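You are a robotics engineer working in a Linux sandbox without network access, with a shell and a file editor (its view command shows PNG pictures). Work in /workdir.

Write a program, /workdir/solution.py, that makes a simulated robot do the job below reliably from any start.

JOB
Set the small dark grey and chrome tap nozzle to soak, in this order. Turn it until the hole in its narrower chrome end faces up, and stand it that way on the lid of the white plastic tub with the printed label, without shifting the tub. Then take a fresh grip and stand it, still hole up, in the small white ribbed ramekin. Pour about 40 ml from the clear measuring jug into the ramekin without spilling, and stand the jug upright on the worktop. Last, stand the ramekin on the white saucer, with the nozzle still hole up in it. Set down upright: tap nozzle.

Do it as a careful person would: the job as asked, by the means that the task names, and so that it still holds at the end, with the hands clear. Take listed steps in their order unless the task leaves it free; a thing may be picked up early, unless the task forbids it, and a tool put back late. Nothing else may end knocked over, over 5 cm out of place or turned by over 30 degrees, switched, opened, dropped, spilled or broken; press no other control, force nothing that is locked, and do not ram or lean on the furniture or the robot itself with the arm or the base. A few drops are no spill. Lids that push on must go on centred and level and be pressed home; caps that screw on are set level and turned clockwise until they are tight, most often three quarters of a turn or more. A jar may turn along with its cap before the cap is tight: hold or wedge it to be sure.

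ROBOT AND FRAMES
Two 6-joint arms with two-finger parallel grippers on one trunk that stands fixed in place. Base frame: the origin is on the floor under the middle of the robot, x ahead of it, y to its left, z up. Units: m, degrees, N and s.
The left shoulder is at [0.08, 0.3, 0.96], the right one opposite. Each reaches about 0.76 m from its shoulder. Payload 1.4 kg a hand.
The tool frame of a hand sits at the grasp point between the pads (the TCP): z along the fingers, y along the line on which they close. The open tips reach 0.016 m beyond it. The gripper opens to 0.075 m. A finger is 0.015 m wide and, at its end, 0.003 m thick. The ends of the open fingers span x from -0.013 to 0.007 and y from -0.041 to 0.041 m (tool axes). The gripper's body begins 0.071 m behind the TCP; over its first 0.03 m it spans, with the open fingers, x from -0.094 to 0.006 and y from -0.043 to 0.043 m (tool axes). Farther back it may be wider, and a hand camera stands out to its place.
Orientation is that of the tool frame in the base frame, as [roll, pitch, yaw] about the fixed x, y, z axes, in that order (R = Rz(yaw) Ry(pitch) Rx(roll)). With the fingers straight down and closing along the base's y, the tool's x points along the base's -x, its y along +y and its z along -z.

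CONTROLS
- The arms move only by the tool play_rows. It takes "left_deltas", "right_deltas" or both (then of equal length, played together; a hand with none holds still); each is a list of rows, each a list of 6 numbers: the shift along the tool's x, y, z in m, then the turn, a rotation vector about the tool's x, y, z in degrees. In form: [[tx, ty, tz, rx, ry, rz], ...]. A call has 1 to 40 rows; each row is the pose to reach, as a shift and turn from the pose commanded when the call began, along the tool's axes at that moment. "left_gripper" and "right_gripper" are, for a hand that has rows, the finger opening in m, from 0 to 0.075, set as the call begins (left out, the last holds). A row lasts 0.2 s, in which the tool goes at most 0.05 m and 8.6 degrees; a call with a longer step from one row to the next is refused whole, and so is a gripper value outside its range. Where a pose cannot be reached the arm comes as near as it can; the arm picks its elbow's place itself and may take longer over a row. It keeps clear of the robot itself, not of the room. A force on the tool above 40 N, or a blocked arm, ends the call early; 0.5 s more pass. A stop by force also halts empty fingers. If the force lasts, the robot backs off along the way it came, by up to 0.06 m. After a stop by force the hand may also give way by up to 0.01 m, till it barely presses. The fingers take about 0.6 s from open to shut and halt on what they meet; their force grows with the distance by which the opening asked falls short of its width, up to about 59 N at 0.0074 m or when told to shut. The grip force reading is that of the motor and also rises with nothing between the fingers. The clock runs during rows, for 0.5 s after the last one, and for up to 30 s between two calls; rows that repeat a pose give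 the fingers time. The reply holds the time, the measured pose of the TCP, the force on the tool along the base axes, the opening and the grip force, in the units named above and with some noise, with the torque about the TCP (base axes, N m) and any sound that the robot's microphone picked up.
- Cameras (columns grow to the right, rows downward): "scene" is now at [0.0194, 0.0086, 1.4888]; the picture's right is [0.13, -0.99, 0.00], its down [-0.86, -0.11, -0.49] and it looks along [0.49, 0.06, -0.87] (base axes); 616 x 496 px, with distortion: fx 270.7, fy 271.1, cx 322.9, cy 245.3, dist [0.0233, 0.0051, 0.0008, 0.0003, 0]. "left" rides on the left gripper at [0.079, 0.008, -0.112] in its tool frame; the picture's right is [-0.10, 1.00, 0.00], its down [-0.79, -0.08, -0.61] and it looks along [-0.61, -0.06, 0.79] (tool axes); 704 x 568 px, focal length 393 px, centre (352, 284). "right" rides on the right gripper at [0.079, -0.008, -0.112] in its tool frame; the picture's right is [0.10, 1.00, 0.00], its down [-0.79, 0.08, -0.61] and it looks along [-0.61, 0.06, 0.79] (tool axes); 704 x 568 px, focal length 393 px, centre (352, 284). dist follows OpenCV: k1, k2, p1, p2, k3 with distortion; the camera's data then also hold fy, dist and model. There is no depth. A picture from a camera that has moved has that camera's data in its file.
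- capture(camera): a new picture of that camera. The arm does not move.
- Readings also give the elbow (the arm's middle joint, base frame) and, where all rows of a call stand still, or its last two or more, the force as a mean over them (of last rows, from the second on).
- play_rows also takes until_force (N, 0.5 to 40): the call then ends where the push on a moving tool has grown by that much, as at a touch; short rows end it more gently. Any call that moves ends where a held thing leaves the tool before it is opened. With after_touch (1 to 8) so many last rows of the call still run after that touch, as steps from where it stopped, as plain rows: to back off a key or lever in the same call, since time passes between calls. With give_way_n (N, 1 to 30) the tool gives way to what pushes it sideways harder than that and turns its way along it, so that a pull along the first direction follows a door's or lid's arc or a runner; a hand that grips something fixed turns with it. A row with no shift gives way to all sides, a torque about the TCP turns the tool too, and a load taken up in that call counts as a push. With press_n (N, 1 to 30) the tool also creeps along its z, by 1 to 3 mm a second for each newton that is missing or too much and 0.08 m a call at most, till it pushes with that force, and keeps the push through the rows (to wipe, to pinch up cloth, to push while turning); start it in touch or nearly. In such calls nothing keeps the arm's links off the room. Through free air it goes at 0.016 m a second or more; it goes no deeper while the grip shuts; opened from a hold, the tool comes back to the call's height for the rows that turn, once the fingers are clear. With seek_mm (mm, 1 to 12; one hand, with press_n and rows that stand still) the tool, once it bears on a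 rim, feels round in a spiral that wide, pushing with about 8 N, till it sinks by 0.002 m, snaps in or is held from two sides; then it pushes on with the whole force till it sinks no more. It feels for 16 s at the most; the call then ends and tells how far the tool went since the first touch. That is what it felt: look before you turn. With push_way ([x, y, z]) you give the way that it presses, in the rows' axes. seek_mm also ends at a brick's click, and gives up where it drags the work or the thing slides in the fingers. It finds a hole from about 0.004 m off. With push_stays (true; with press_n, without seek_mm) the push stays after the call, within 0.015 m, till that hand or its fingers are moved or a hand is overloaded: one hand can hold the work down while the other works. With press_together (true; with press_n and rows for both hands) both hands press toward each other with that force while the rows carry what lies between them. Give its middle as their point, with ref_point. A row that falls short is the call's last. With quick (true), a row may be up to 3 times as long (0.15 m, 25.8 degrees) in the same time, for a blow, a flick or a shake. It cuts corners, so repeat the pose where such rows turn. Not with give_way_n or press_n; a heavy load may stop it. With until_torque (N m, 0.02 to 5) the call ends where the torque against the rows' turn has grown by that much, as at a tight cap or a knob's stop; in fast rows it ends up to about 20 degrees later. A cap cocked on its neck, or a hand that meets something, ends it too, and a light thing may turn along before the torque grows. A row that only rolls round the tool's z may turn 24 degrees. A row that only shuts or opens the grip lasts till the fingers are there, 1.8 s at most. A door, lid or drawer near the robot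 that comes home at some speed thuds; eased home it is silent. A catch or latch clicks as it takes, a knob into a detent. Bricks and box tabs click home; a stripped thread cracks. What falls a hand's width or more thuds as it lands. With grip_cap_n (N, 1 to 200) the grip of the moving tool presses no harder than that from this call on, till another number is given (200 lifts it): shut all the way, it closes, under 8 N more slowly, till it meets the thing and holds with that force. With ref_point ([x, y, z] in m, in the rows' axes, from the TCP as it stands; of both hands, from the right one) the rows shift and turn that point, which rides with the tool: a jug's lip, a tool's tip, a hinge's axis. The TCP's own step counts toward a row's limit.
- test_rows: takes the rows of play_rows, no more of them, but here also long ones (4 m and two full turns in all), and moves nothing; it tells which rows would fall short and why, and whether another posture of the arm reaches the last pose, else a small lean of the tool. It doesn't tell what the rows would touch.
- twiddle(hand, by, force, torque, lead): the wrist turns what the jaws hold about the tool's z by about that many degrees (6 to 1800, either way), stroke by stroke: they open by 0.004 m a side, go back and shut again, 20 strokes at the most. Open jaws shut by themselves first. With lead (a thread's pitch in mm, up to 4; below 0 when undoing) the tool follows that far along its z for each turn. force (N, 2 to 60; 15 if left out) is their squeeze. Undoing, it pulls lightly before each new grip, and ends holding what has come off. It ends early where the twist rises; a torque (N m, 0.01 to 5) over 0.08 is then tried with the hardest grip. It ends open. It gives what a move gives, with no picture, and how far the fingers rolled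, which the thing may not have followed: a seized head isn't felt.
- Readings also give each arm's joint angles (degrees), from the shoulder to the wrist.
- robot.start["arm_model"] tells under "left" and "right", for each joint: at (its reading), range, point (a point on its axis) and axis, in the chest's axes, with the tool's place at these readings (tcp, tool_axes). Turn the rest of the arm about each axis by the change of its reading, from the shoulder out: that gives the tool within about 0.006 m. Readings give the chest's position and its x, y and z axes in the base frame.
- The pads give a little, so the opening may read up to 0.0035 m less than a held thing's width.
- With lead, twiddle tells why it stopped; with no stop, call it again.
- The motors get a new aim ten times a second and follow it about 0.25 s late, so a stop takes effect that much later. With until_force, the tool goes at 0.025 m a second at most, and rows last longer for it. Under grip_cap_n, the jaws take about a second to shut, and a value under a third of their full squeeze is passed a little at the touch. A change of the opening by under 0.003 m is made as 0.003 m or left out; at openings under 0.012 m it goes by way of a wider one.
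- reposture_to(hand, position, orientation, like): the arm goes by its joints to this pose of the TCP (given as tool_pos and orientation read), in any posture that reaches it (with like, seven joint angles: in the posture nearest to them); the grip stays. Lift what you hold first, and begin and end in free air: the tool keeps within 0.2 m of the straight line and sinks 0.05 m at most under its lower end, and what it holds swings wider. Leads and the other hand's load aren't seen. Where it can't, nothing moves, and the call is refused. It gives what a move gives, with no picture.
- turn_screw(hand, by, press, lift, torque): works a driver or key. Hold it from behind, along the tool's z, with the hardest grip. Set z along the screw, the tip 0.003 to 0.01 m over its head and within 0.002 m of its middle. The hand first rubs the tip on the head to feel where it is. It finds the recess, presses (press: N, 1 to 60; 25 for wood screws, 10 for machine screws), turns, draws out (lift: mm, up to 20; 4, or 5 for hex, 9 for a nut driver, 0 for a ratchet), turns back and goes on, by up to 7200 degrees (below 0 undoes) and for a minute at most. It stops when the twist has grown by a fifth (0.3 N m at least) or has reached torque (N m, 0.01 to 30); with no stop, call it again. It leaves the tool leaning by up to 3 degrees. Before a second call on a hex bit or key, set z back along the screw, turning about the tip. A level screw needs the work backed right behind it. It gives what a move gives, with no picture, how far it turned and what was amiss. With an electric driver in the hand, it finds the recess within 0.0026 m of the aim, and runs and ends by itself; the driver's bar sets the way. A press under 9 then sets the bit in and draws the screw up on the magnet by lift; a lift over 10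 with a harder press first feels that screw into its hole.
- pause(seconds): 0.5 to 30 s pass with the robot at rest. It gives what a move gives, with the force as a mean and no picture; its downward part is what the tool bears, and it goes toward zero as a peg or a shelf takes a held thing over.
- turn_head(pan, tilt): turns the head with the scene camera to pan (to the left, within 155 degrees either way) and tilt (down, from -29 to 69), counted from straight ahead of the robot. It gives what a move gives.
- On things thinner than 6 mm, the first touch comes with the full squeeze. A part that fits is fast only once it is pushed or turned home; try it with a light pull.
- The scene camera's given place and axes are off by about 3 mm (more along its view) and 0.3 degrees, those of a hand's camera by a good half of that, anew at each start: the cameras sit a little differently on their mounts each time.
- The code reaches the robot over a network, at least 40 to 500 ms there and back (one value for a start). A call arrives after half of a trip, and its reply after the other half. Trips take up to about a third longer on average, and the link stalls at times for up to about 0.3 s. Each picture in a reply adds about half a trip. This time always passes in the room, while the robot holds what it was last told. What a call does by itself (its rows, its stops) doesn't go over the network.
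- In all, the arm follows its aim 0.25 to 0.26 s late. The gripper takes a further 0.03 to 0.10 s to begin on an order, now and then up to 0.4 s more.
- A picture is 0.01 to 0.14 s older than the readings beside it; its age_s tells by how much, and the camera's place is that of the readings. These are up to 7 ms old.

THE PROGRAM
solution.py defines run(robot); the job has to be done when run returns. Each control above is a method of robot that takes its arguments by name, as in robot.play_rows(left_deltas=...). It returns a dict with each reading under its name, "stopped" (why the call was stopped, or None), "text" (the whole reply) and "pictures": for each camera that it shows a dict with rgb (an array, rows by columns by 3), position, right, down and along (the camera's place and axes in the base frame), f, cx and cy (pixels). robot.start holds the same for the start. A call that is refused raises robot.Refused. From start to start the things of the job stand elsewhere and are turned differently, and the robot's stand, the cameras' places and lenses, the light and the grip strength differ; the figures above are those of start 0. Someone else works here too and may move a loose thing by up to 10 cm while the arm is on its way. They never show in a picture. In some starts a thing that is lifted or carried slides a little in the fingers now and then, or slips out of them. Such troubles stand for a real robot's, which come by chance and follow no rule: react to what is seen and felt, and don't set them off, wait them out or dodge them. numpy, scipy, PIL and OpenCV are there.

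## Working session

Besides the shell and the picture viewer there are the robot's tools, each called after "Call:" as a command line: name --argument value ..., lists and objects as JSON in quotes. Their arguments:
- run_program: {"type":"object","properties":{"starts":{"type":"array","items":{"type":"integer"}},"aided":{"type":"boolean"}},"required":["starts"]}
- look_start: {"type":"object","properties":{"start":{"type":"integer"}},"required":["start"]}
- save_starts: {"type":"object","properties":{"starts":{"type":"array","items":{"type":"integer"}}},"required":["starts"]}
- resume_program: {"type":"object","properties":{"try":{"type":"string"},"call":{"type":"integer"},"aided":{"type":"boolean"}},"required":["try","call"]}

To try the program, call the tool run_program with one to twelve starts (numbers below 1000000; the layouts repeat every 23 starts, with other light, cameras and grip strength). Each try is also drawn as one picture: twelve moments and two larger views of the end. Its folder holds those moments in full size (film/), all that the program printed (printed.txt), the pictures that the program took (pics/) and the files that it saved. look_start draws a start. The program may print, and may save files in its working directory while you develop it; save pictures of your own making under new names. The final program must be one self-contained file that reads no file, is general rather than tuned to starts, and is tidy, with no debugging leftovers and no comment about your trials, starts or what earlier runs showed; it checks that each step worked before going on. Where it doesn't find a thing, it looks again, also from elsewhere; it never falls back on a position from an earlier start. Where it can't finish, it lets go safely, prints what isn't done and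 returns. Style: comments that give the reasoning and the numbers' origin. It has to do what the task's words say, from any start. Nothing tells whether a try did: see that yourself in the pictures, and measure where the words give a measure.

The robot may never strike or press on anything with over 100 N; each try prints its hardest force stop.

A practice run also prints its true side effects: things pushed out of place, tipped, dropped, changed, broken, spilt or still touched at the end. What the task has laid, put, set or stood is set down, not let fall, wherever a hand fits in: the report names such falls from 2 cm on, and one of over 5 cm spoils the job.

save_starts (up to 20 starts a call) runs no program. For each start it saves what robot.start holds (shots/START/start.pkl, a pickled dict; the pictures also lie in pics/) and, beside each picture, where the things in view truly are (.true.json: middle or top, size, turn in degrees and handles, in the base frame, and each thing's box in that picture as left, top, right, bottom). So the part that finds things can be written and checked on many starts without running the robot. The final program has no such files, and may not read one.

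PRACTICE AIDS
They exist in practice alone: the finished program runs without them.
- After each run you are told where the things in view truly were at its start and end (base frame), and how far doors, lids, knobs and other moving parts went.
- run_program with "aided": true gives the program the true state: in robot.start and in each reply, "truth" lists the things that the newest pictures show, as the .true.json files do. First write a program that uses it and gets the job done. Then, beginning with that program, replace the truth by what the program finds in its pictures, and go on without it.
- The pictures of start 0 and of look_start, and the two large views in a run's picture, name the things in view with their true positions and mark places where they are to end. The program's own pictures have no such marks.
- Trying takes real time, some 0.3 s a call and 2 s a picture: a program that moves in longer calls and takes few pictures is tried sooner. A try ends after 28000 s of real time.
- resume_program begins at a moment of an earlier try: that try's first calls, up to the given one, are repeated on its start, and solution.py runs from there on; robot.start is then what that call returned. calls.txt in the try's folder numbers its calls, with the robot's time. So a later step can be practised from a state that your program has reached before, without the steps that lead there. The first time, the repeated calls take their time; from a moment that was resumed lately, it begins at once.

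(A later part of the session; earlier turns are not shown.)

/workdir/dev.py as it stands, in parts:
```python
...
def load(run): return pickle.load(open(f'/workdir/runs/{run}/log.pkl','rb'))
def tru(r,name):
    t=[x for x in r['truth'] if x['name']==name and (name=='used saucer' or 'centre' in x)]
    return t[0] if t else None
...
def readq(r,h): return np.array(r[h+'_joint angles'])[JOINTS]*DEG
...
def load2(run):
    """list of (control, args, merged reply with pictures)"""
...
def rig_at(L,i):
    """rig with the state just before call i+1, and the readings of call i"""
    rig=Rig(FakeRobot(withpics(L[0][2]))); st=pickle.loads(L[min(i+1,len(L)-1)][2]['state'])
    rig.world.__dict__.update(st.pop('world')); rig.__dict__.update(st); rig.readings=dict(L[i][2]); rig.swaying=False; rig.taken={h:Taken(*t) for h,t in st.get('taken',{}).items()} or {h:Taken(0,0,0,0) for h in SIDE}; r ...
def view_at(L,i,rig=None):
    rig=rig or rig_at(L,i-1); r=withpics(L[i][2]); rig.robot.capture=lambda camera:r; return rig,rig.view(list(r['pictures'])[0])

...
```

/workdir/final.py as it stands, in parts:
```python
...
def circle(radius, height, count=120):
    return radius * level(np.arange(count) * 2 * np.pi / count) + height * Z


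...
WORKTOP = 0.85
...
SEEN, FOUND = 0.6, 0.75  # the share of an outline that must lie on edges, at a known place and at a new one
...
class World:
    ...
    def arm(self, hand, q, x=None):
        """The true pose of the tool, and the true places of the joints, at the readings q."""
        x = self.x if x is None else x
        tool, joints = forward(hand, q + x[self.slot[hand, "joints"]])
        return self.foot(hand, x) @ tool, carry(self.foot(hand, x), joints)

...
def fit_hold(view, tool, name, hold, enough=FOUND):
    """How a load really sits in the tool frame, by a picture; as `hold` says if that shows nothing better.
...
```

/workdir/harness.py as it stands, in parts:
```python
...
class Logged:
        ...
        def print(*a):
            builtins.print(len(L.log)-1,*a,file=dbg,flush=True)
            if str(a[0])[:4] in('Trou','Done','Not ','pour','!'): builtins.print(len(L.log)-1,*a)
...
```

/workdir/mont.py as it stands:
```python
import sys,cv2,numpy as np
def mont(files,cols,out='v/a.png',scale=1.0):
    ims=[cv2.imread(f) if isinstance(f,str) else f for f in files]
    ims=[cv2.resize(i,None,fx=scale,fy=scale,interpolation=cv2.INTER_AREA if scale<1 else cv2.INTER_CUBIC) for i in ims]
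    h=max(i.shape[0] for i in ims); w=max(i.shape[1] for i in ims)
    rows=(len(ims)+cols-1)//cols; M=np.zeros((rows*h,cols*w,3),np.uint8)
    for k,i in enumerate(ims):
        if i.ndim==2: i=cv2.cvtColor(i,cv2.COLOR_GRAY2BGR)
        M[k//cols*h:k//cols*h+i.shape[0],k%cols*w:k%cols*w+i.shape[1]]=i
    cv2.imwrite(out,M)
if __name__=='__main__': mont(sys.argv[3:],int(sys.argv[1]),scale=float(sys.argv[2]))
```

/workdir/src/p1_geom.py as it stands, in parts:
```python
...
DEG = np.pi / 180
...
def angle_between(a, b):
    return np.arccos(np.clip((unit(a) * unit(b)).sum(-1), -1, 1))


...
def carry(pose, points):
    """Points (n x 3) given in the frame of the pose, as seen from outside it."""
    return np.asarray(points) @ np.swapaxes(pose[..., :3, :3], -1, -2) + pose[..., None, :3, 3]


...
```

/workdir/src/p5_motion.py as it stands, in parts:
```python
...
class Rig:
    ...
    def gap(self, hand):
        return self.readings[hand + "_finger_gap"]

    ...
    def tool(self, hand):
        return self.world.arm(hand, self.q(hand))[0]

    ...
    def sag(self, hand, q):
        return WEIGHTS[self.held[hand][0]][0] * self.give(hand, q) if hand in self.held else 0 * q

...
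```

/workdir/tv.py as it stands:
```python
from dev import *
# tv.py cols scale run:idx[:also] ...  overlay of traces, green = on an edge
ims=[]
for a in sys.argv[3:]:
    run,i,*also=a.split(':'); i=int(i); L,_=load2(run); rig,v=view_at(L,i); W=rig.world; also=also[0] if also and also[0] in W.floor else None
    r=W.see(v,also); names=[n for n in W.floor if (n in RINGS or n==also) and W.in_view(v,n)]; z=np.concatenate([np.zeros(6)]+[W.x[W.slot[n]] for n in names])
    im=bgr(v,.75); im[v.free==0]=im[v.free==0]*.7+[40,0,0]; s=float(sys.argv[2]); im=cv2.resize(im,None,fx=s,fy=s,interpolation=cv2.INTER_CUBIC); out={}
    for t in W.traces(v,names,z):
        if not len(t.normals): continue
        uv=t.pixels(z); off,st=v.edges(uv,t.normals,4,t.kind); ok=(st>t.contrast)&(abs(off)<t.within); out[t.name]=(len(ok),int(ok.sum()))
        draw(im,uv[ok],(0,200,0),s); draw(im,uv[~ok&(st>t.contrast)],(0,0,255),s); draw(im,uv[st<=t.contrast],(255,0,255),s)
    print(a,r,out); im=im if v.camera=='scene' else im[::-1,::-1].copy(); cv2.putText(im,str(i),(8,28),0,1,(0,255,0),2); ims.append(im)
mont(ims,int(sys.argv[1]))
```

View /workdir/runs/038_start143/film.png

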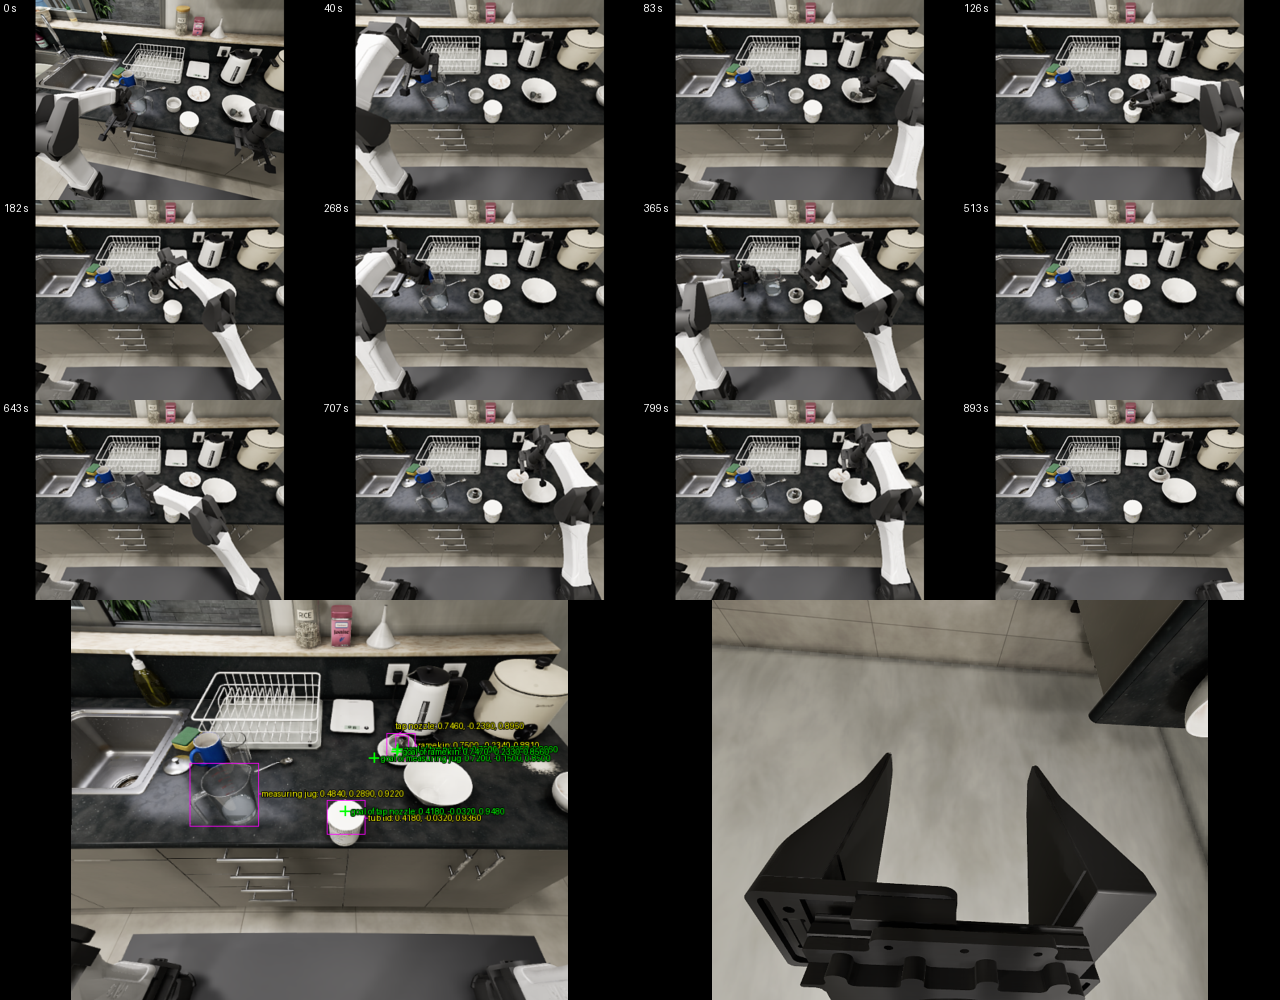

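```bash
cd /workdir; python tv.py 3 0.75 038_start143:212 038_start143:215 038_start143:218 038_start143:229 038_start143:265 038_start143:298 038_start143:331 038_start143:230 038_start143:345; cat dev.py | head -60
```

```text
038_start143:212 {'saucer': True, 'ramekin': True} {'saucer': (145, 145), 'ramekin': (69, 52)}
038_start143:215 {'saucer': True, 'tub': True, 'ramekin': True} {'saucer': (94, 94), 'tub': (20, 20), 'ramekin': (92, 92)}
038_start143:218 {'ramekin': True} {'ramekin': (61, 50)}
038_start143:229 {'saucer': False} {'saucer': (56, 4)}
038_start143:265 {'saucer': False} {'saucer': (45, 3)}
038_start143:298 {'saucer': True} {'saucer': (66, 66)}
038_start143:331 {'saucer': True} {'saucer': (42, 42)}
038_start143:230 {'bowl': True, 'tub': True} {'bowl': (19, 19), 'tub': (36, 36)}
038_start143:345 {'saucer': True, 'ramekin': True} {'saucer': (44, 44), 'ramekin': (42, 26)}
import glob,pickle,json,sys,time
for f in sorted(glob.glob('/workdir/src/p*.py')): exec(compile(open(f).read(),f,'exec'))
from mont import mont
np.set_printoptions(precision=4,suppress=True,linewidth=170)
def draw(im,uv,col=(0,255,0),s=1,off=(0,0),r=1):
    for u,v in np.reshape(uv,(-1,2))-off:
        if abs(u)<5000 and abs(v)<5000: cv2.circle(im,(int(round((u+.5)*s-.5)),int(round((v+.5)*s-.5))),r,col,-1)
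def bgr(v,g=1): return (255*(v.rgb[...,::-1]/255.)**g).astype(np.uint8).copy()
def load(run): return pickle.load(open(f'/workdir/runs/{run}/log.pkl','rb'))
def tru(r,name):
    t=[x for x in r['truth'] if x['name']==name and (name=='used saucer' or 'centre' in x)]
    return t[0] if t else None
def crop(v,uv,half,size,g=1,pts=(),flip=True):
    c=np.round(uv).astype(int); im=cv2.copyMakeBorder(bgr(v,g),400,400,400,400,0); c=np.clip(c,-200,800); x,y=c-half
    im=cv2.resize(im[y+400:y+400+2*half,x+400:x+400+2*half],(size,size),interpolation=cv2.INTER_CUBIC)
    for p,col in zip(pts,[(0,255,0),(0,0,255),(255,255,0),(255,0,255)]*3): draw(im,p,col,size/(2*half),(x,y))
    return im[::-1,::-1].copy() if flip and v.camera!='scene' else im
NAMES={'bowl':'noodle bowl','tub':'tub lid','ramekin':'ramekin','saucer':'used saucer','jug':'measuring jug','nozzle':'tap nozzle'}
def tpos(r,n):
    t=tru(r,NAMES[n]) or (tru(r,'saucer') if n=='saucer' else None)
    return None if t is None else np.array(t.get('centre') or t['top'])
def readq(r,h): return np.array(r[h+'_joint angles'])[JOINTS]*DEG
def mkworld(r):
    return World({h:inverse(forward(h,readq(r,h))[0])@View(h,r['pictures'][h]).given for h in SIDE})
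def mkview(W,r,mask=True):
    h=list(r['pictures'])[0]; v=View(h,r['pictures'][h])
    if h!='scene':
        v.q=readq(r,h); v.gap=r[h+'_finger_gap']
        if mask:
            for p in hand_parts(v.gap): v.free&=1-v.cover(p,5,W.mount(h))
    v.pose=W.camera(v,W.x)
    return v
def shot(st): return pickle.load(open(f'/workdir/shots/{st}/start.pkl','rb'))
def shot_truth(st):
    T=json.load(open(glob.glob(f"/workdir/shots/{st}/**/*scene.true.json",recursive=True)[0])); return {'truth':T if isinstance(T,list) else T.get('things',T)}
def true_world(st):
    W=mkworld(shot(st)); T=shot_truth(st)
    for n in RINGS:
        p=tpos(T,n)
        if p is None: p=tpos(T,'nozzle')-[.005,-.002,0]
        W.put(n,p[:2])
    j=tru(T,'measuring jug'); yaw=j['yaw']*DEG; W.put('jug',np.r_[(np.array(j['centre'])-.0145*level(np.array(yaw)))[:2],yaw]); return W
def load2(run):
    """list of (control, args, merged reply with pictures)"""
    import os
    log,notes=pickle.load(open(f'/workdir/runs/{run}/log.pkl','rb')); fs=sorted((f for f in os.listdir(f'/workdir/runs/{run}/pics') if f.endswith('.png')),key=lambda f:int(f.split('_')[0]))
    by={c:[f for f in fs if f.endswith(c+'.png')] for c in('left','right','scene')}
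    for _,_,r in log[::-1]:
        for c,p in (r.get('pictures') or {}).items(): p['file']=f'/workdir/runs/{run}/pics/'+by[c].pop() if by[c] else None
    for c,p in log[0][2]['pictures'].items(): p['file']=p['file'] or '/workdir/start0/pics/000_%s.png'%c
    out=[];m={}
    for name,kw,r in log:
        m={**{k:v for k,v in m.items() if 'out of reach' not in k},**r,'pictures':r.get('pictures') or {}}; out.append((name,kw,m))
    return out,notes
def withpics(r):
    return {**r,'pictures':{c:{**p,'rgb':cv2.imread(p['file'])[...,::-1]} for c,p in r['pictures'].items()}}
def jugpose(t):
    return shift(t['centre'])@spin(Z,t['yaw']*DEG)@spin(Y,-t['tilt']*DEG)@shift([-.0145,0,-.0725])

class FakeRobot:
```

View /workdir/v/a.png

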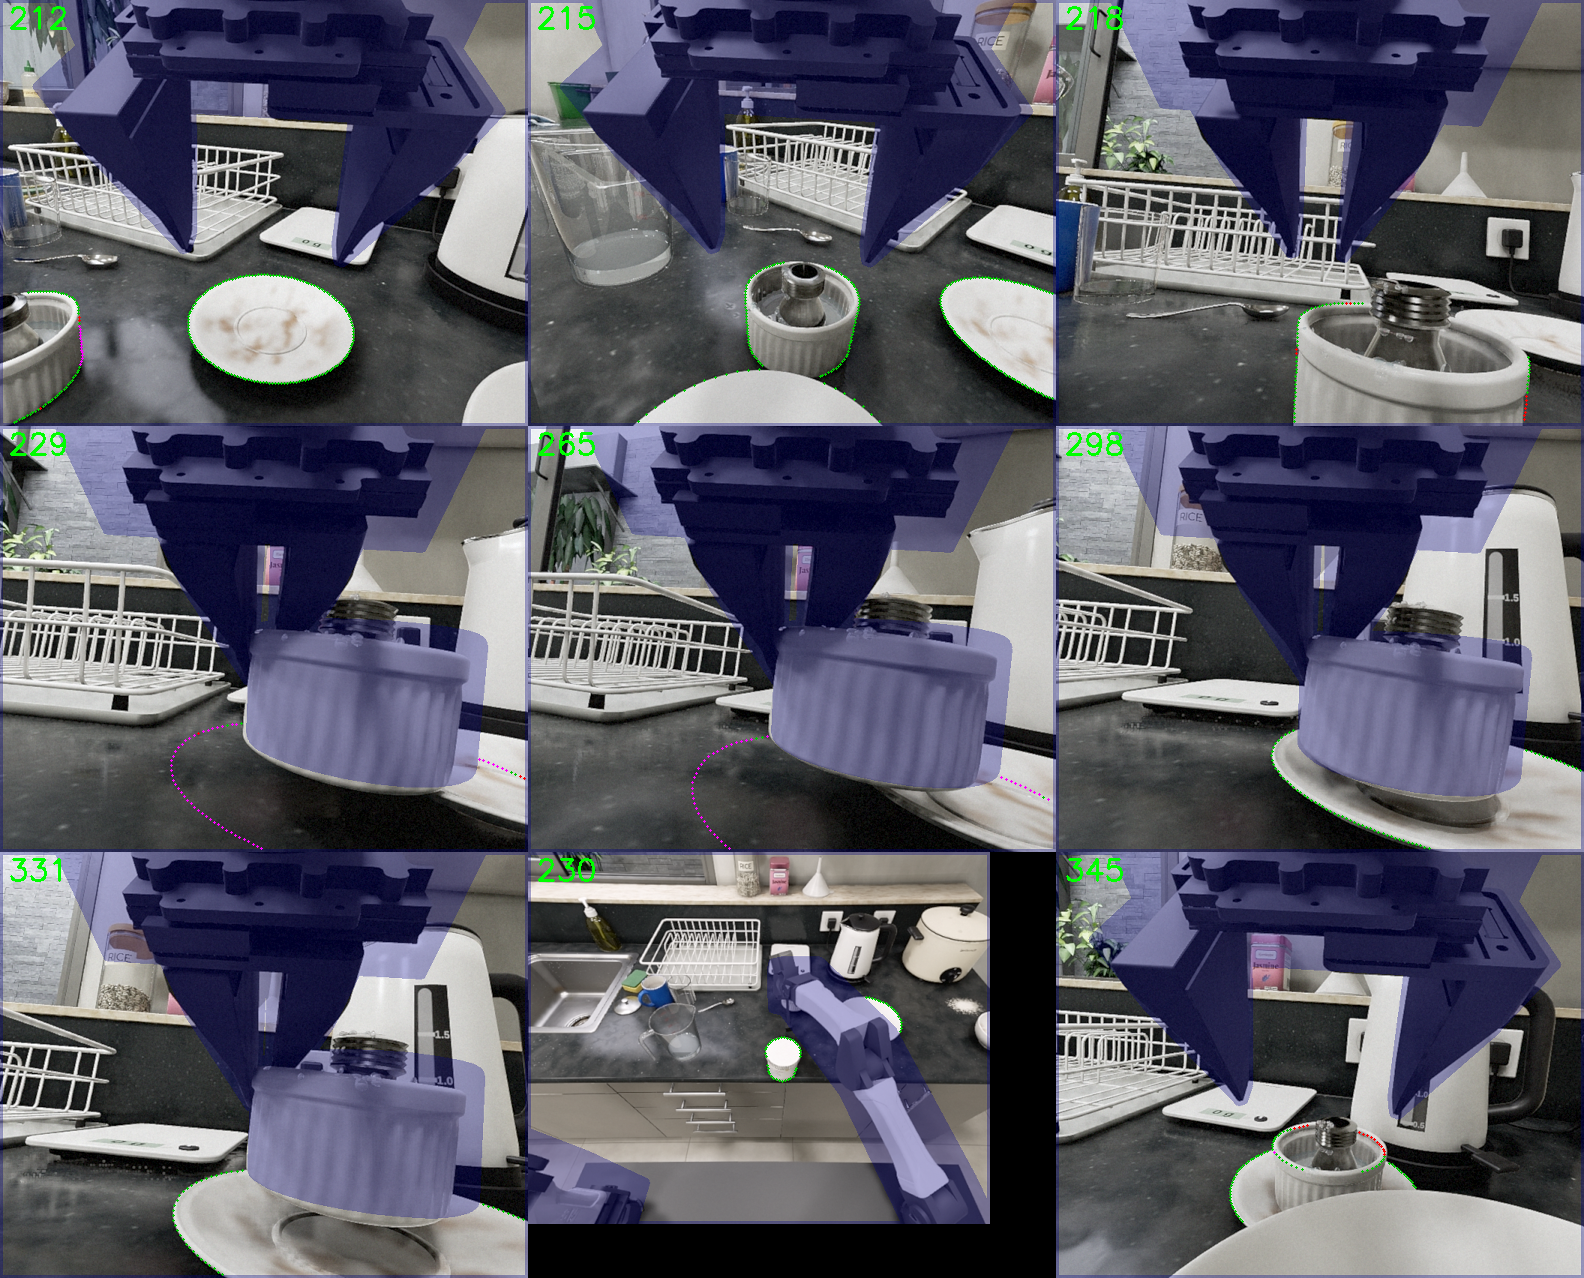

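```bash
cd /workdir; sed -n 60,100p dev.py; cat > t102.py <<'E'
from dev import *
for run in sys.argv[1:]:
  for d in sorted(glob.glob(f'runs/{run}*')):
    try: L,_=load2(d[5:])
    except Exception as e: continue
    prev=False
    for i,(n,kw,r) in enumerate(L):
        if not r.get('state'): continue
        st=pickle.loads(r['state']); h=[h for h,v in st['held'].items() if v[0]=='ramekin']
        if not h: prev=False; continue
        h=h[0]
        if n=='capture' and kw['camera']==h and not prev:
            prev=True
            rig,v=view_at(L,i); E=rig.load(h); foot=circle(.0429,0)
            est=carry(E,foot)[:,2].min()-WORKTOP
            F=rig.tool(h)@fit_hold(v,rig.tool(h),'ramekin',rig.held[h][1],FOUND); fitl=carry(F,foot)[:,2].min()-WORKTOP
            t=tru(r,'ramekin') if 'truth' in r else None
            s=f"true low {(t['centre'][2]-.023-.043*np.sin(t['tilt']*DEG)-WORKTOP)*1e3:.0f} mid {(t['centre'][2]-.023-WORKTOP)*1e3:.0f} tilt {t['tilt']}" if t else ''
            # heights since take
            k=i; hs=[]
            while pickle.loads(L[k][2]['state'])['held']:
                if L[k][0]=='play_rows': hs.append(round((rig.world.arm(h,readq(L[k][2],h))[0]@rig.held[h][1])[2,3]*1e3-850))
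                k-=1
            print(d[5:],i,h[0],f"gap {rig.gap(h)*1e3:.1f} p{angle_between(rig.tool(h)[:3,2],-Z)/DEG:.0f} est low {est*1e3:.0f} tilt {angle_between(E[:3,2],Z)/DEG:.1f} | fit low {fitl*1e3:.0f} mid {(F[2,3]-WORKTOP)*1e3:.0f} tilt {angle_between(F[:3,2],Z)/DEG:.1f} |",s,hs[::-1])
E
python t102.py 030 037 038 | grep -v hold
```

```text
class FakeRobot:
    def __init__(s,start): s.start=start
def rig_at(L,i):
    """rig with the state just before call i+1, and the readings of call i"""
    rig=Rig(FakeRobot(withpics(L[0][2]))); st=pickle.loads(L[min(i+1,len(L)-1)][2]['state'])
    rig.world.__dict__.update(st.pop('world')); rig.__dict__.update(st); rig.readings=dict(L[i][2]); rig.swaying=False; rig.taken={h:Taken(*t) for h,t in st.get('taken',{}).items()} or {h:Taken(0,0,0,0) for h in SIDE}; return rig
def view_at(L,i,rig=None):
    rig=rig or rig_at(L,i-1); r=withpics(L[i][2]); rig.robot.capture=lambda camera:r; return rig,rig.view(list(r['pictures'])[0])

SHOW=JUGERR=lambda *a:''
030_start126 215 r gap 7.0 p57 est low 36 tilt 0.5 | fit low 34 mid 36 tilt 2.6 | true low 31 mid 33 tilt 2 [25, 31, 58, 37]
030_start127 220 r gap 6.6 p57 est low 34 tilt 0.4 | fit low 24 mid 31 tilt 8.5 | true low 23 mid 28 tilt 7 [24, 31, 43, 35]
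030_start128 200 r gap 8.1 p61 est low 38 tilt 0.3 | fit low 35 mid 38 tilt 4.3 | true low 33 mid 36 tilt 4 [22, 30, 33, 38]
030_start129 263 r gap 6.7 p49 est low 36 tilt 0.5 | fit low 33 mid 35 tilt 2.6 | true low 30 mid 32 tilt 2 [24, 30, 33, 36]
030_start130 217 r gap 7.2 p53 est low 29 tilt 0.8 | fit low 28 mid 30 tilt 2.3 | true low 22 mid 24 tilt 2 [26, 30, 36, 30]
030_start131 190 r gap 7.4 p55 est low 10 tilt 2.0 | fit low 12 mid 14 tilt 2.4 | true low 6 mid 8 tilt 2 [21, 31, 13]
030_start132 235 r gap 8.4 p59 est low 29 tilt 1.1 | fit low 25 mid 28 tilt 3.6 | true low 22 mid 24 tilt 3 [27, 35, 30]
030_start133 199 r gap 7.3 p53 est low 35 tilt 0.1 | fit low 27 mid 32 tilt 6.8 | true low 27 mid 31 tilt 6 [25, 30, 34, 35]
030_start134 219 r gap 8.4 p60 est low 36 tilt 0.3 | fit low 33 mid 36 tilt 4.8 | true low 29 mid 31 tilt 3 [21, 31, 37]
030_start135 219 r gap 5.8 p40 est low 33 tilt 0.4 | fit low 31 mid 32 tilt 1.3 | true low 31 mid 32 tilt 1 [28, 34, 33]
037_start132 287 r gap 8.4 p61 est low 26 tilt 1.3 | fit low 20 mid 24 tilt 5.5 | true low 18 mid 22 tilt 6 [25, 33, 27]
037_start132 317 r gap 8.1 p59 est low 31 tilt 0.6 | fit low 26 mid 29 tilt 4.2 | true low 23 mid 26 tilt 4 [27, 34, 32]
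037_start136 246 r gap 7.2 p40 est low 32 tilt 0.3 | fit low 31 mid 32 tilt 1.6 | true low 31 mid 31 tilt 0 [27, 34, 32]
038_start138 236 r gap 9.5 p57 est low 36 tilt 0.4 | fit low 33 mid 36 tilt 3.6 |  [24, 30, 37, 36]
038_start139 269 r gap 7.2 p58 est low 36 tilt 0.6 | fit low 27 mid 34 tilt 9.9 |  [24, 30, 37]
038_start140 208 r gap 9.0 p53 est low 34 tilt 0.7 | fit low 32 mid 33 tilt 2.3 |  [26, 31, 59, 35]
038_start141 228 r gap 8.8 p57 est low 34 tilt 0.4 | fit low 27 mid 33 tilt 9.0 |  [22, 32, 31, 35]
038_start142 234 r gap 9.2 p53 est low 28 tilt 0.8 | fit low 30 mid 33 tilt 3.3 |  [25, 32, 29]
038_start143 229 r gap 9.0 p56 est low 27 tilt 1.1 | fit low 22 mid 25 tilt 3.1 |  [30, 36, 28]
038_start143 265 r gap 9.3 p57 est low 35 tilt 0.2 | fit low 30 mid 33 tilt 3.6 |  [25, 33, 35]
038_start143 298 r gap 8.4 p56 est low 27 tilt 0.8 | fit low 23 mid 29 tilt 7.2 |  [33, 27, 28]
038_start143 330 r gap 7.2 p60 est low 33 tilt 0.2 | fit low 26 mid 33 tilt 10.0 |  [26, 32, 33, 34]
038_start144 203 r gap 8.4 p55 est low 36 tilt 0.6 | fit low 34 mid 36 tilt 1.4 |  [27, 35, 36]
038_start145 232 r gap 7.3 p57 est low 31 tilt 0.6 | fit low 22 mid 30 tilt 10.6 |  [27, 31, 23, 31]
038_start146 217 r gap 5.9 p40 est low 35 tilt 0.4 | fit low 27 mid 31 tilt 5.7 |  [27, 32, 35]
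038_start147 238 l gap 7.8 p49 est low 35 tilt 0.0 | fit low 32 mid 33 tilt 2.1 |  [27, 31, 34]
038_start148 225 r gap 9.1 p57 est low 47 tilt 0.6 | fit low 43 mid 45 tilt 3.3 |  [27, 34, 46]
038_start149 224 r gap 7.6 p57 est low 34 tilt 0.3 | fit low 32 mid 34 tilt 1.6 |  [26, 33, 50, 34]
```

```bash
cd /workdir; cat > t103.py <<'E'
from dev import *
# t103.py run a b hand : aims and readings
L,_=load2(sys.argv[1]); h=sys.argv[4]
for i in range(int(sys.argv[2]),int(sys.argv[3])+1):
    n,kw,r=L[i]
    if n!='play_rows': print(i,n); continue
    st=pickle.loads(r['state']); rig=rig_at(L,i); q=readq(r,h)
    held=st['held'].get(h); rig.held=st['held']
    z=(rig.world.arm(h,q)[0]@held[1])[:3,3] if held else 0
    print(i,len(kw.get(h+'_deltas',[])),z,'q',(q/DEG).round(1),'aim-q',((st['aim'][h]-q)/DEG).round(2),'sag',(rig.sag(h,q)/DEG).round(2),'rest',(st['rest'][h]/DEG).round(2),'head',st['heading'][h].astype(int),'F',r[h+'_force'])
E
python t103.py 030_start131 183 197 right; python t103.py 038_start143 222 229 right;  python t103.py 038_start143 258 265 right; python t103.py 038_start143 292 298 right
```

```text
183 8 0 q [ 49.2  44.1  69.4  25.1 133.8  42.5] aim-q [-0.1   0.64  0.4  -0.69  0.31 -0.31] sag [0. 0. 0. 0. 0. 0.] rest [-0.07 -0.1  -0.04  0.11  0.05 -0.17] head [-1  1  1 -1  1  1] F [-1.4, -0.1, 1.0]
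184 11 0 q [ 49.3  45.9  72.9  19.5 134.   41.9] aim-q [-0.09  0.56  0.86 -1.02  0.19 -0.39] sag [0. 0. 0. 0. 0. 0.] rest [ 0.01 -0.11 -0.03 -0.16  0.12 -0.4 ] head [-1  1  1 -1  1 -1] F [-0.5, 1.1, 1.9]
185 2 0 q [ 49.3  45.9  73.3  18.3 133.9  41.8] aim-q [-0.09  0.56  0.46  0.18  0.29 -0.29] sag [0. 0. 0. 0. 0. 0.] rest [ 0.05 -0.16  0.25 -0.46  0.08 -0.25] head [-1  1  1 -1  1 -1] F [1.7, 1.7, 1.9]
186 21 [0.5057 0.1064 0.8707] q [ 49.3  44.5  69.8  25.2 133.9  41.9] aim-q [-0.14 -2.25 -1.81 -2.32  0.79 -0.18] sag [ 0.   -0.83 -0.57 -1.69  0.6   0.42] rest [ 0.05 -0.16  0.25 -0.46  0.08 -0.25] head [-1 -1 -1  1  1 -1] F [-0.9, -0.3, -6.6]
187 7 [0.5097 0.1107 0.881 ] q [ 49.3  44.3  68.6  25.  133.9  41.3] aim-q [-0.16 -2.35 -1.24 -3.12  0.78  0.35] sag [ 0.   -0.84 -0.57 -1.74  0.59  0.43] rest [ 0.03 -0.46 -0.38 -0.73  0.07 -0.33] head [-1 -1 -1 -1  1 -1] F [-0.5, 0.5, -5.3]
188 36 [0.6712 0.0008 0.8631] q [ 25.6  59.5  47.5  17.4 103.7  12.3] aim-q [-0.1  -2.11 -1.37 -3.03  0.58  1.08] sag [ 0.   -0.95 -0.62 -2.08 -0.06  0.42] rest [ 0.01 -0.64 -0.3  -0.89  0.06 -0.04] head [-1  1  1 -1  1  1] F [15.9, 7.2, -2.4]
189 pause
190 capture
191 capture
192 5 [0.6746 0.0028 0.8841] q [ 25.6  56.8  48.4  16.6 104.3  12.5] aim-q [-0.14 -2.36 -1.58 -3.03  0.52  0.97] sag [ 0.   -0.95 -0.64 -2.19 -0.04  0.43] rest [ 0.04 -1.44 -0.82 -0.66  0.32  0.22] head [-1 -1  1 -1  1  1] F [13.1, 6.6, -2.5]
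193 8 [0.6759 0.0026 0.8875] q [ 25.6  57.1  47.1  17.6 104.6  12.7] aim-q [-0.16 -0.51 -1.45 -3.22  0.28  0.82] sag [ 0.   -0.95 -0.64 -2.19 -0.04  0.43] rest [ 0.03 -0.93 -1.15 -0.57  0.38  0.27] head [-1  1 -1  1  1  1] F [-7.0, -2.8, -3.0]
194 5 [0.6748 0.002  0.8753] q [ 25.6  57.6  48.5  16.3 104.6  12.7] aim-q [-0.17 -0.67 -1.56 -3.14 -0.11  0.74] sag [ 0.   -0.95 -0.63 -2.17 -0.04  0.42] rest [ 0.01 -0.6  -0.7  -1.07  0.26  0.2 ] head [-1  1  1 -1 -1  1] F [-12.8, -5.6, -4.0]
195 5 [0.6764 0.0018 0.8719] q [ 25.5  57.8  49.1  15.2 104.5  12.7] aim-q [-0.08 -0.61 -0.7  -3.84 -0.13  0.68] sag [ 0.   -0.95 -0.63 -2.18 -0.04  0.43] rest [ 0.   -0.56 -1.09 -0.79  0.15  0.13] head [-1  1  1 -1 -1  1] F [0.9, 0.2, -1.4]
196 3 [0.6765 0.0014 0.8682] q [ 25.5  58.   49.5  14.7 104.6  12.7] aim-q [-0.03 -0.76 -0.74 -3.64 -0.28  0.61] sag [ 0.   -0.95 -0.63 -2.18 -0.04  0.43] rest [ 0.05 -0.51 -0.73 -1.1   0.09  0.06] head [-1  1  1 -1 -1  1] F [-1.0, -0.1, -2.1]
197 7 [0.6759 0.0026 0.8561] q [ 25.5  58.1  52.3  11.5 104.2  12.7] aim-q [ 0.03 -0.5  -1.5  -2.8   0.01  0.54] sag [ 0.   -0.95 -0.63 -2.19 -0.05  0.43] rest [ 0.1  -0.58 -0.61 -1.1  -0.02 -0.01] head [-1  1  1 -1 -1  1] F [9.8, 5.2, -1.4]
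222 17 0 q [ 48.1  57.2  52.7  19.4 127.7  26.4] aim-q [ 0.14  1.04  0.16 -0.48 -0.02 -0.03] sag [0. 0. 0. 0. 0. 0.] rest [-0.01 -0.05 -0.24 -0.13 -0.04  0.07] head [ 1  1  1 -1  1 -1] F [0.2, 1.0, 1.5]
223 1 0 q [ 48.2  57.5  52.8  19.1 127.7  26.4] aim-q [ 0.03  0.92  0.05 -0.17 -0.09  0.06] sag [0. 0. 0. 0. 0. 0.] rest [-0.02  0.12 -0.25 -0.12 -0.12  0.16] head [ 1  1  1 -1  1 -1] F [0.6, -0.5, 1.3]
224 2 0 q [ 48.2  57.5  52.8  19.2 127.9  26.3] aim-q [ 0.03  0.92  0.05 -0.27 -0.29  0.16] sag [0. 0. 0. 0. 0. 0.] rest [-0.08  0.11 -0.32  0.07 -0.19  0.24] head [ 1  1  1 -1  1 -1] F [-1.3, -1.5, 0.6]
225 22 [0.541  0.0598 0.8797] q [ 48.1  57.1  46.5  26.8 128.   26.2] aim-q [ 0.12 -1.89 -1.27 -1.4   0.64 -0.37] sag [ 0.   -0.83 -0.51 -1.23  0.85 -0.43] rest [-0.08  0.11 -0.32  0.07 -0.19  0.24] head [ 1 -1 -1  1  1 -1] F [-1.2, -1.8, -4.7]
226 3 [0.5442 0.0648 0.8856] q [ 48.1  56.4  47.1  25.  127.6  26.1] aim-q [ 0.14 -1.4  -1.88 -0.66  0.96 -0.24] sag [ 0.   -0.84 -0.52 -1.3   0.81 -0.42] rest [-0.06 -0.1  -0.33 -0.27 -0.27  0.27] head [ 1 -1 -1 -1  1 -1] F [8.3, 10.7, -1.0]
227 32 [ 0.6713 -0.0881  0.8775] q [ 27.4  60.4  42.6  20.1 111.9  11.9] aim-q [-0.2  -0.04 -2.23 -1.51  0.61 -0.83] sag [ 0.   -0.9  -0.58 -1.71  0.57 -0.43] rest [-0.03  0.11 -0.69  0.47 -0.12  0.36] head [-1  1 -1  1  1  1] F [-7.1, -4.1, -4.1]
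228 pause
229 capture
258 16 0 q [ 47.5  52.3  62.8   9.7 120.1  18.8] aim-q [ 0.05  0.81  0.4  -0.45 -0.21  0.01] sag [0. 0. 0. 0. 0. 0.] rest [-0.02 -0.16 -0.36  0.21  0.03 -0.01] head [ 1  1  1 -1 -1  1] F [0.9, -0.2, 2.1]
259 3 0 q [ 47.4  52.5  63.4   9.1 119.9  18.4] aim-q [ 0.09  0.72  0.   -0.04 -0.07 -0.2 ] sag [0. 0. 0. 0. 0. 0.] rest [-0.07 -0.05 -0.16  0.03 -0.03 -0.14] head [ 1  1  1 -1 -1 -1] F [-1.1, -0.7, 1.5]
260 2 0 q [ 47.5  52.5  63.2   9.4 120.5  18. ] aim-q [-0.01  0.72  0.2  -0.34 -0.67  0.2 ] sag [0. 0. 0. 0. 0. 0.] rest [-0.07 -0.07 -0.31  0.21  0.03 -0.03] head [ 1  1  1 -1 -1 -1] F [-4.8, -4.8, 1.3]
261 22 [0.5408 0.0645 0.8749] q [ 47.4  51.4  58.9  16.1 120.3  17.4] aim-q [ 0.13 -2.19 -1.89 -1.19  0.73 -0.14] sag [-0.   -0.84 -0.54 -1.48  0.71 -0.43] rest [-0.07 -0.07 -0.31  0.21  0.03 -0.03] head [ 1 -1 -1  1 -1 -1] F [0.5, -0.7, -5.8]
262 5 [0.5434 0.0687 0.8835] q [ 47.3  51.   58.1  16.  120.1  18.4] aim-q [ 0.25 -2.08 -1.45 -1.95  1.02 -0.33] sag [ 0.   -0.85 -0.55 -1.53  0.68 -0.41] rest [-0.05 -0.36 -0.67  0.07  0.12  0.3 ] head [ 1 -1 -1 -1 -1  1] F [-1.4, -0.4, -5.2]
263 32 [ 0.6955 -0.1633  0.8854] q [17.6 51.8 58.5  9.2 96.3 -0.8] aim-q [-0.28 -0.08 -1.96 -2.02 -0.05 -1.  ] sag [ 0.   -0.91 -0.62 -2.06  0.34 -0.45] rest [ 0.04 -0.41 -0.55 -0.02  0.33  0.03] head [-1  1 -1  1 -1 -1] F [-5.0, -0.4, -3.6]
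264 pause
265 capture
292 3 0 q [ 48.9  58.   51.2  20.5 127.9  26.8] aim-q [ 0.04 -0.51 -1.44  1.13 -0.25  0.2 ] sag [0. 0. 0. 0. 0. 0.] rest [ 0.08  0.19 -0.48  0.39 -0.08  0.07] head [-1 -1 -1  1 -1  1] F [-1.0, -0.9, -2.1]
293 2 0 q [ 48.9  57.9  51.2  20.5 128.2  26.7] aim-q [ 0.04 -0.41 -1.44  1.13 -0.55  0.3 ] sag [0. 0. 0. 0. 0. 0.] rest [ 0.15  0.26 -0.8   0.62 -0.1   0.  ] head [-1 -1 -1  1 -1  1] F [0.5, 1.3, -0.4]
294 17 [0.5396 0.0697 0.8828] q [ 48.8  57.5  44.1  28.8 128.   26.9] aim-q [ 0.03 -1.44 -1.53 -1.32  0.75 -0.41] sag [ 0.   -0.84 -0.52 -1.27  0.85 -0.4 ] rest [ 0.15  0.26 -0.8   0.62 -0.1   0.  ] head [-1 -1 -1  1 -1  1] F [-3.2, -4.1, -4.8]
295 40 [ 0.7118 -0.2165  0.8767] q [ 14.8  59.4  44.7  17.8 107.8   7.5] aim-q [-0.13 -0.34 -1.85 -1.83  0.39 -0.67] sag [ 0.   -0.92 -0.59 -1.85  0.51 -0.43] rest [ 0.18  0.23 -0.67  0.01 -0.   -0.15] head [-1  1 -1  1 -1 -1] F [-13.1, -4.0, -3.1]
296 3 [ 0.7261 -0.2205  0.8778] q [ 13.2  62.3  39.1  19.5 102.7   4.4] aim-q [-0.2  -0.24 -1.79 -2.07  0.38 -1.12] sag [ 0.   -0.94 -0.61 -1.95  0.43 -0.43] rest [ 0.18  0.23 -0.67  0.01 -0.   -0.15] head [-1  1 -1  1 -1 -1] F [-13.0, -3.0, -4.1]
297 pause
298 capture
```

```bash
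cd /workdir; awk '$1>=100 && $1<=252' runs/038_start139/dbg.txt | cut -c1-170 | grep -v "hold jug" | awk 'NR<30 || NR>52'; python t103.py 038_start139 236 250 left | cut -c1-200; python tv.py 3 0.75 038_start139:122:jug 038_start139:125:jug 038_start139:126:jug 038_start139:128:jug 038_start139:130:jug 038_start139:131:jug 2>&1 | tail; sed -n 118,135p runs/038_start139/calls.txt
```

```text
102   at [ 0.8125 -0.6372  0.7982] [ 0.1675  0.3407 -0.2574] [0.4545 0.3137 0.85  ] 
103 gap 0.0046 
110    press [-1.2629  0.8184  4.702 ] 5.3
112 stood [0.4532 0.3145 0.8547] 0.052185584474049064 
116   jug [0.4541 0.3191 2.742 ] 1.0 1.0 
119   jug [0.4546 0.3184 2.737 ] 1.0 1.0 
122   confirm jug left 0 {} [0. 0.]
123   confirm jug scene 0 {'bowl': True, 'saucer': True, 'tub': True, 'ramekin': True} [0.581  0.1248]
123    aside [0.08 0.   0.  ] 1.0 92
126   confirm jug left 1 {} [0.581  0.1248]
127   confirm jug scene 1 {'bowl': True, 'saucer': True, 'tub': True, 'ramekin': True} [0.9161 0.2221]
127    aside [0.04 0.04 0.  ] 0.7083333333333334 84
130   confirm jug left 2 {} [0.9161 0.2221]
131   confirm jug scene 2 {'bowl': True, 'saucer': True, 'tub': True, 'ramekin': True, 'jug': False} [1.1334 0.2889]
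131 Trouble (pour 40 ml into the ramekin and stand the jug up): the jug is not where it was.
135 nozzle ramekin [0.5251 0.0187 0.858 ] [(np.float64(1.0), array([ 0.5246,  0.0204, -0.0194])), (np.float64(0.6), array([ 0.5124,  0.0074, -3.1678]))] 
139   jug [0.4554 0.3198 2.7426] 1.0 1.0 
142   jug [0.4558 0.3178 2.7358] 1.0 1.0 
145   confirm jug left 0 {} [0. 0.]
146   confirm jug scene 0 {'bowl': True, 'saucer': True, 'tub': True, 'ramekin': True} [0.1621 0.0517]
146    aside [0.08 0.   0.  ] 1.0 91
149   confirm jug left 1 {} [0.1621 0.0517]
150   confirm jug scene 1 {'bowl': True, 'saucer': True, 'tub': True, 'ramekin': True} [0.2855 0.0908]
150    aside [0.04 0.04 0.  ] 0.6666666666666666 84
153   confirm jug left 2 {} [0.2855 0.0908]
154   confirm jug scene 2 {'bowl': True, 'saucer': True, 'tub': True, 'ramekin': True} [0.3832 0.1215]
159   confirm jug left 0 {} [0. 0.]
160   confirm jug scene 0 {'bowl': True, 'saucer': True, 'tub': True, 'ramekin': True} [0.0823 0.0262]
160    aside [-0.04  0.    0.04] 0.75 8
236 25 [0.5814 0.1618 0.881 ] q [ -1.2  29.4  99.5 -14.7  61.3 -11.5] aim-q [-0.12 -0.53 -1.3  -2.65 -1.41  1.95] sag [ 0.   -1.06 -0.79 -2.36 -1.07  1.5 ] rest [ 0.05 -0.22 -0.19 -0.07  0.11  0.12] h
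237 36 [0.4574 0.3163 0.8786] q [ 15.6  -4.  131.8  30.7 156.   69.9] aim-q [ 0.21 -0.48 -1.56 -1.31  2.79  2.25] sag [ 0.   -0.77 -0.81 -2.48  1.91  1.53] rest [ 0.04 -0.18 -0.13  0.   -0.07  0.17] h
238 1 [0.4585 0.3178 0.8744] q [ 15.6  -3.5 132.9  28.8 156.5  70.1] aim-q [ 0.23 -0.17 -0.69 -1.7   2.75  2.25] sag [ 0.   -0.77 -0.8  -2.5   1.93  1.55] rest [ 0.05 -0.18 -0.26  0.47  0.39  0.35] he
239 5 [0.456  0.319  0.8616] q [ 15.8  -1.9 134.3  27.2 156.9  70.9] aim-q [ 0.05 -0.45 -0.63 -2.31  2.51  1.54] sag [ 0.   -0.76 -0.78 -2.43  1.97  1.54] rest [ 0.06  0.01 -0.29  0.85  0.55  0.42] he
240 5 [0.4596 0.3192 0.8552] q [ 15.7  -0.8 135.5  23.8 157.1  70.4] aim-q [ 0.06 -0.13 -0.13 -2.29  2.24  1.2 ] sag [ 0.   -0.77 -0.77 -2.48  1.96  1.55] rest [-0.04 -0.09 -0.28  0.63  0.47  0.03] he
241 3 [0.4562 0.3197 0.8559] q [ 15.7  -1.4 135.5  24.7 157.   70. ] aim-q [ 0.06 -0.95 -0.66 -0.47  1.6   1.21] sag [ 0.   -0.76 -0.77 -2.45  1.96  1.54] rest [-0.04 -0.09 -0.28  0.63  0.47  0.03] he
242 7 0 q [ 15.7  -1.4 135.5  25.3 156.9  70.3] aim-q [ 0.   0.   0.  -0.6  0.1 -0.3] sag [ 0. -0.  0.  0.  0.  0.] rest [0. 0. 0. 0. 0. 0.] head [0 0 0 0 0 0] F [-2.4, 1.9, -1.2]
243 2 0 q [ 15.7  -1.4 135.5  25.3 156.9  70.3] aim-q [ 0.   0.   0.  -0.6  0.1 -0.3] sag [ 0. -0.  0.  0.  0.  0.] rest [0. 0. 0. 0. 0. 0.] head [0 0 0 0 0 0] F [-0.6, 0.3, 0.8]
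244 8 0 q [ 26.3   2.5 126.2  55.8 157.8  97.3] aim-q [-0.    0.27 -0.67  0.29  0.53 -0.11] sag [0. 0. 0. 0. 0. 0.] rest [0. 0. 0. 0. 0. 0.] head [ 1  1 -1  1  1  1] F [-1.6, 2.0, -1.8]
245 0 0 q [ 26.3   2.5 126.1  55.8 157.8  97.3] aim-q [-0.    0.27 -0.57  0.29  0.53 -0.11] sag [0. 0. 0. 0. 0. 0.] rest [-0.1  -0.11 -0.15 -0.04  0.23 -0.21] head [ 1  1 -1  1  1  1] F [-1.1, 1.9, -0
246 40 0 q [  3.8 -73.4 128.   46.9 136.4  86.4] aim-q [ -4.92  82.48 -57.11  25.6  -45.24 -85.31] sag [ 0. -0.  0.  0.  0.  0.] rest [0. 0. 0. 0. 0. 0.] head [ 1  1 -1  1  1  1] F [-1.1, -0.2, 3.9]
247 8 0 q [ 12.3 -64.3 113.9  54.2 143.9  89.8] aim-q [15.32  3.15 -3.28  9.95 15.18 10.88] sag [ 0. -0.  0.  0.  0.  0.] rest [0. 0. 0. 0. 0. 0.] head [ 1  1 -1  1  1  1] F [-0.7, 0.5, -2.6]
248 24 0 q [-1.1  8.3 71.4 72.1 91.   0.8] aim-q [-0.34  0.78 -0.51  0.4  -0.12 -0.19] sag [-0.  0.  0.  0.  0.  0.] rest [0. 0. 0. 0. 0. 0.] head [-1  1 -1  1 -1 -1] F [0.4, -1.8, 0.5]
249 pause
250 capture
038_start139:122:jug {} {}
Traceback (most recent call last):
  File "/workdir/tv.py", line 5, in <module>
    run,i,*also=a.split(':'); i=int(i); L,_=load2(run); rig,v=view_at(L,i); W=rig.world; also=also[0] if also and also[0] in W.floor else None
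                                                              ~~~~~~~^^^^^
  File "/workdir/dev.py", line 67, in view_at
    rig=rig or rig_at(L,i-1); r=withpics(L[i][2]); rig.robot.capture=lambda camera:r; return rig,rig.view(list(r['pictures'])[0])
                                                                                                          ~~~~~~~~~~~~~~~~~~~^^^
IndexError: list index out of range
118 255.7 s pause
119 255.8 s capture
120 260.9 s play_rows
121 262.1 s pause
122 262.2 s capture
123 262.3 s capture
124 265.7 s play_rows
125 267.0 s pause
126 267.1 s capture
127 267.2 s capture
128 270.1 s play_rows
129 271.4 s pause
130 271.4 s capture
131 271.6 s capture
132 274.2 s play_rows
133 282.3 s play_rows
134 283.6 s pause
135 283.6 s capture
```

```bash
cd /workdir; python tv.py 3 0.75 038_start139:122:jug 038_start139:126:jug 038_start139:130:jug 038_start139:131:jug 038_start139:154:jug 038_start139:159:jug 2>&1 | tail; awk '$1>=159 && $1<=175' runs/038_start139/dbg.txt | cut -c1-150; grep -c "confirm jug" runs/038*/dbg.txt; grep -h "aside" runs/038*/dbg.txt | wc -l
```

```text
038_start139:122:jug {} {}
038_start139:126:jug {} {}
038_start139:130:jug {} {}
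038_start139:131:jug {'bowl': True, 'saucer': True, 'tub': True, 'ramekin': True, 'jug': False} {'bowl': (48, 41), 'saucer': (29, 29), 'tub': (28, 28), 'ramekin': (27, 27), 'jug': (23, 13)}
038_start139:154:jug {'bowl': True, 'saucer': True, 'tub': True, 'ramekin': True} {'bowl': (48, 41), 'saucer': (29, 29), 'tub': (28, 28), 'ramekin': (27, 27), 'jug': (22, 10)}
038_start139:159:jug {} {}
159   confirm jug left 0 {} [0. 0.]
160   confirm jug scene 0 {'bowl': True, 'saucer': True, 'tub': True, 'ramekin': True} [0.0823 0.0262]
160    aside [-0.04  0.    0.04] 0.75 8
163   confirm jug left 1 {} [0.0823 0.0262]
164   confirm jug scene 1 {'bowl': True, 'saucer': True, 'tub': True, 'ramekin': True} [0.1558 0.0464]
164    aside [0.04 0.   0.04] 0.8333333333333334 44
167   confirm jug left 2 {} [0.1558 0.0464]
168   confirm jug scene 2 {'bowl': True, 'saucer': True, 'tub': True, 'ramekin': True} [0.2081 0.0632]
172   at [ 0.3079 -1.3629 -0.8096] [-0.5028  0.2895  0.0295] [0.4562 0.3193 0.85  ] 
173 gap 0.0095 
runs/038_start138/dbg.txt:4
runs/038_start139/dbg.txt:18
runs/038_start140/dbg.txt:4
runs/038_start141/dbg.txt:4
runs/038_start142/dbg.txt:4
runs/038_start143/dbg.txt:4
runs/038_start144/dbg.txt:4
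runs/038_start145/dbg.txt:4
runs/038_start146/dbg.txt:4
runs/038_start147/dbg.txt:4
runs/038_start148/dbg.txt:4
runs/038_start149/dbg.txt:4
16
```

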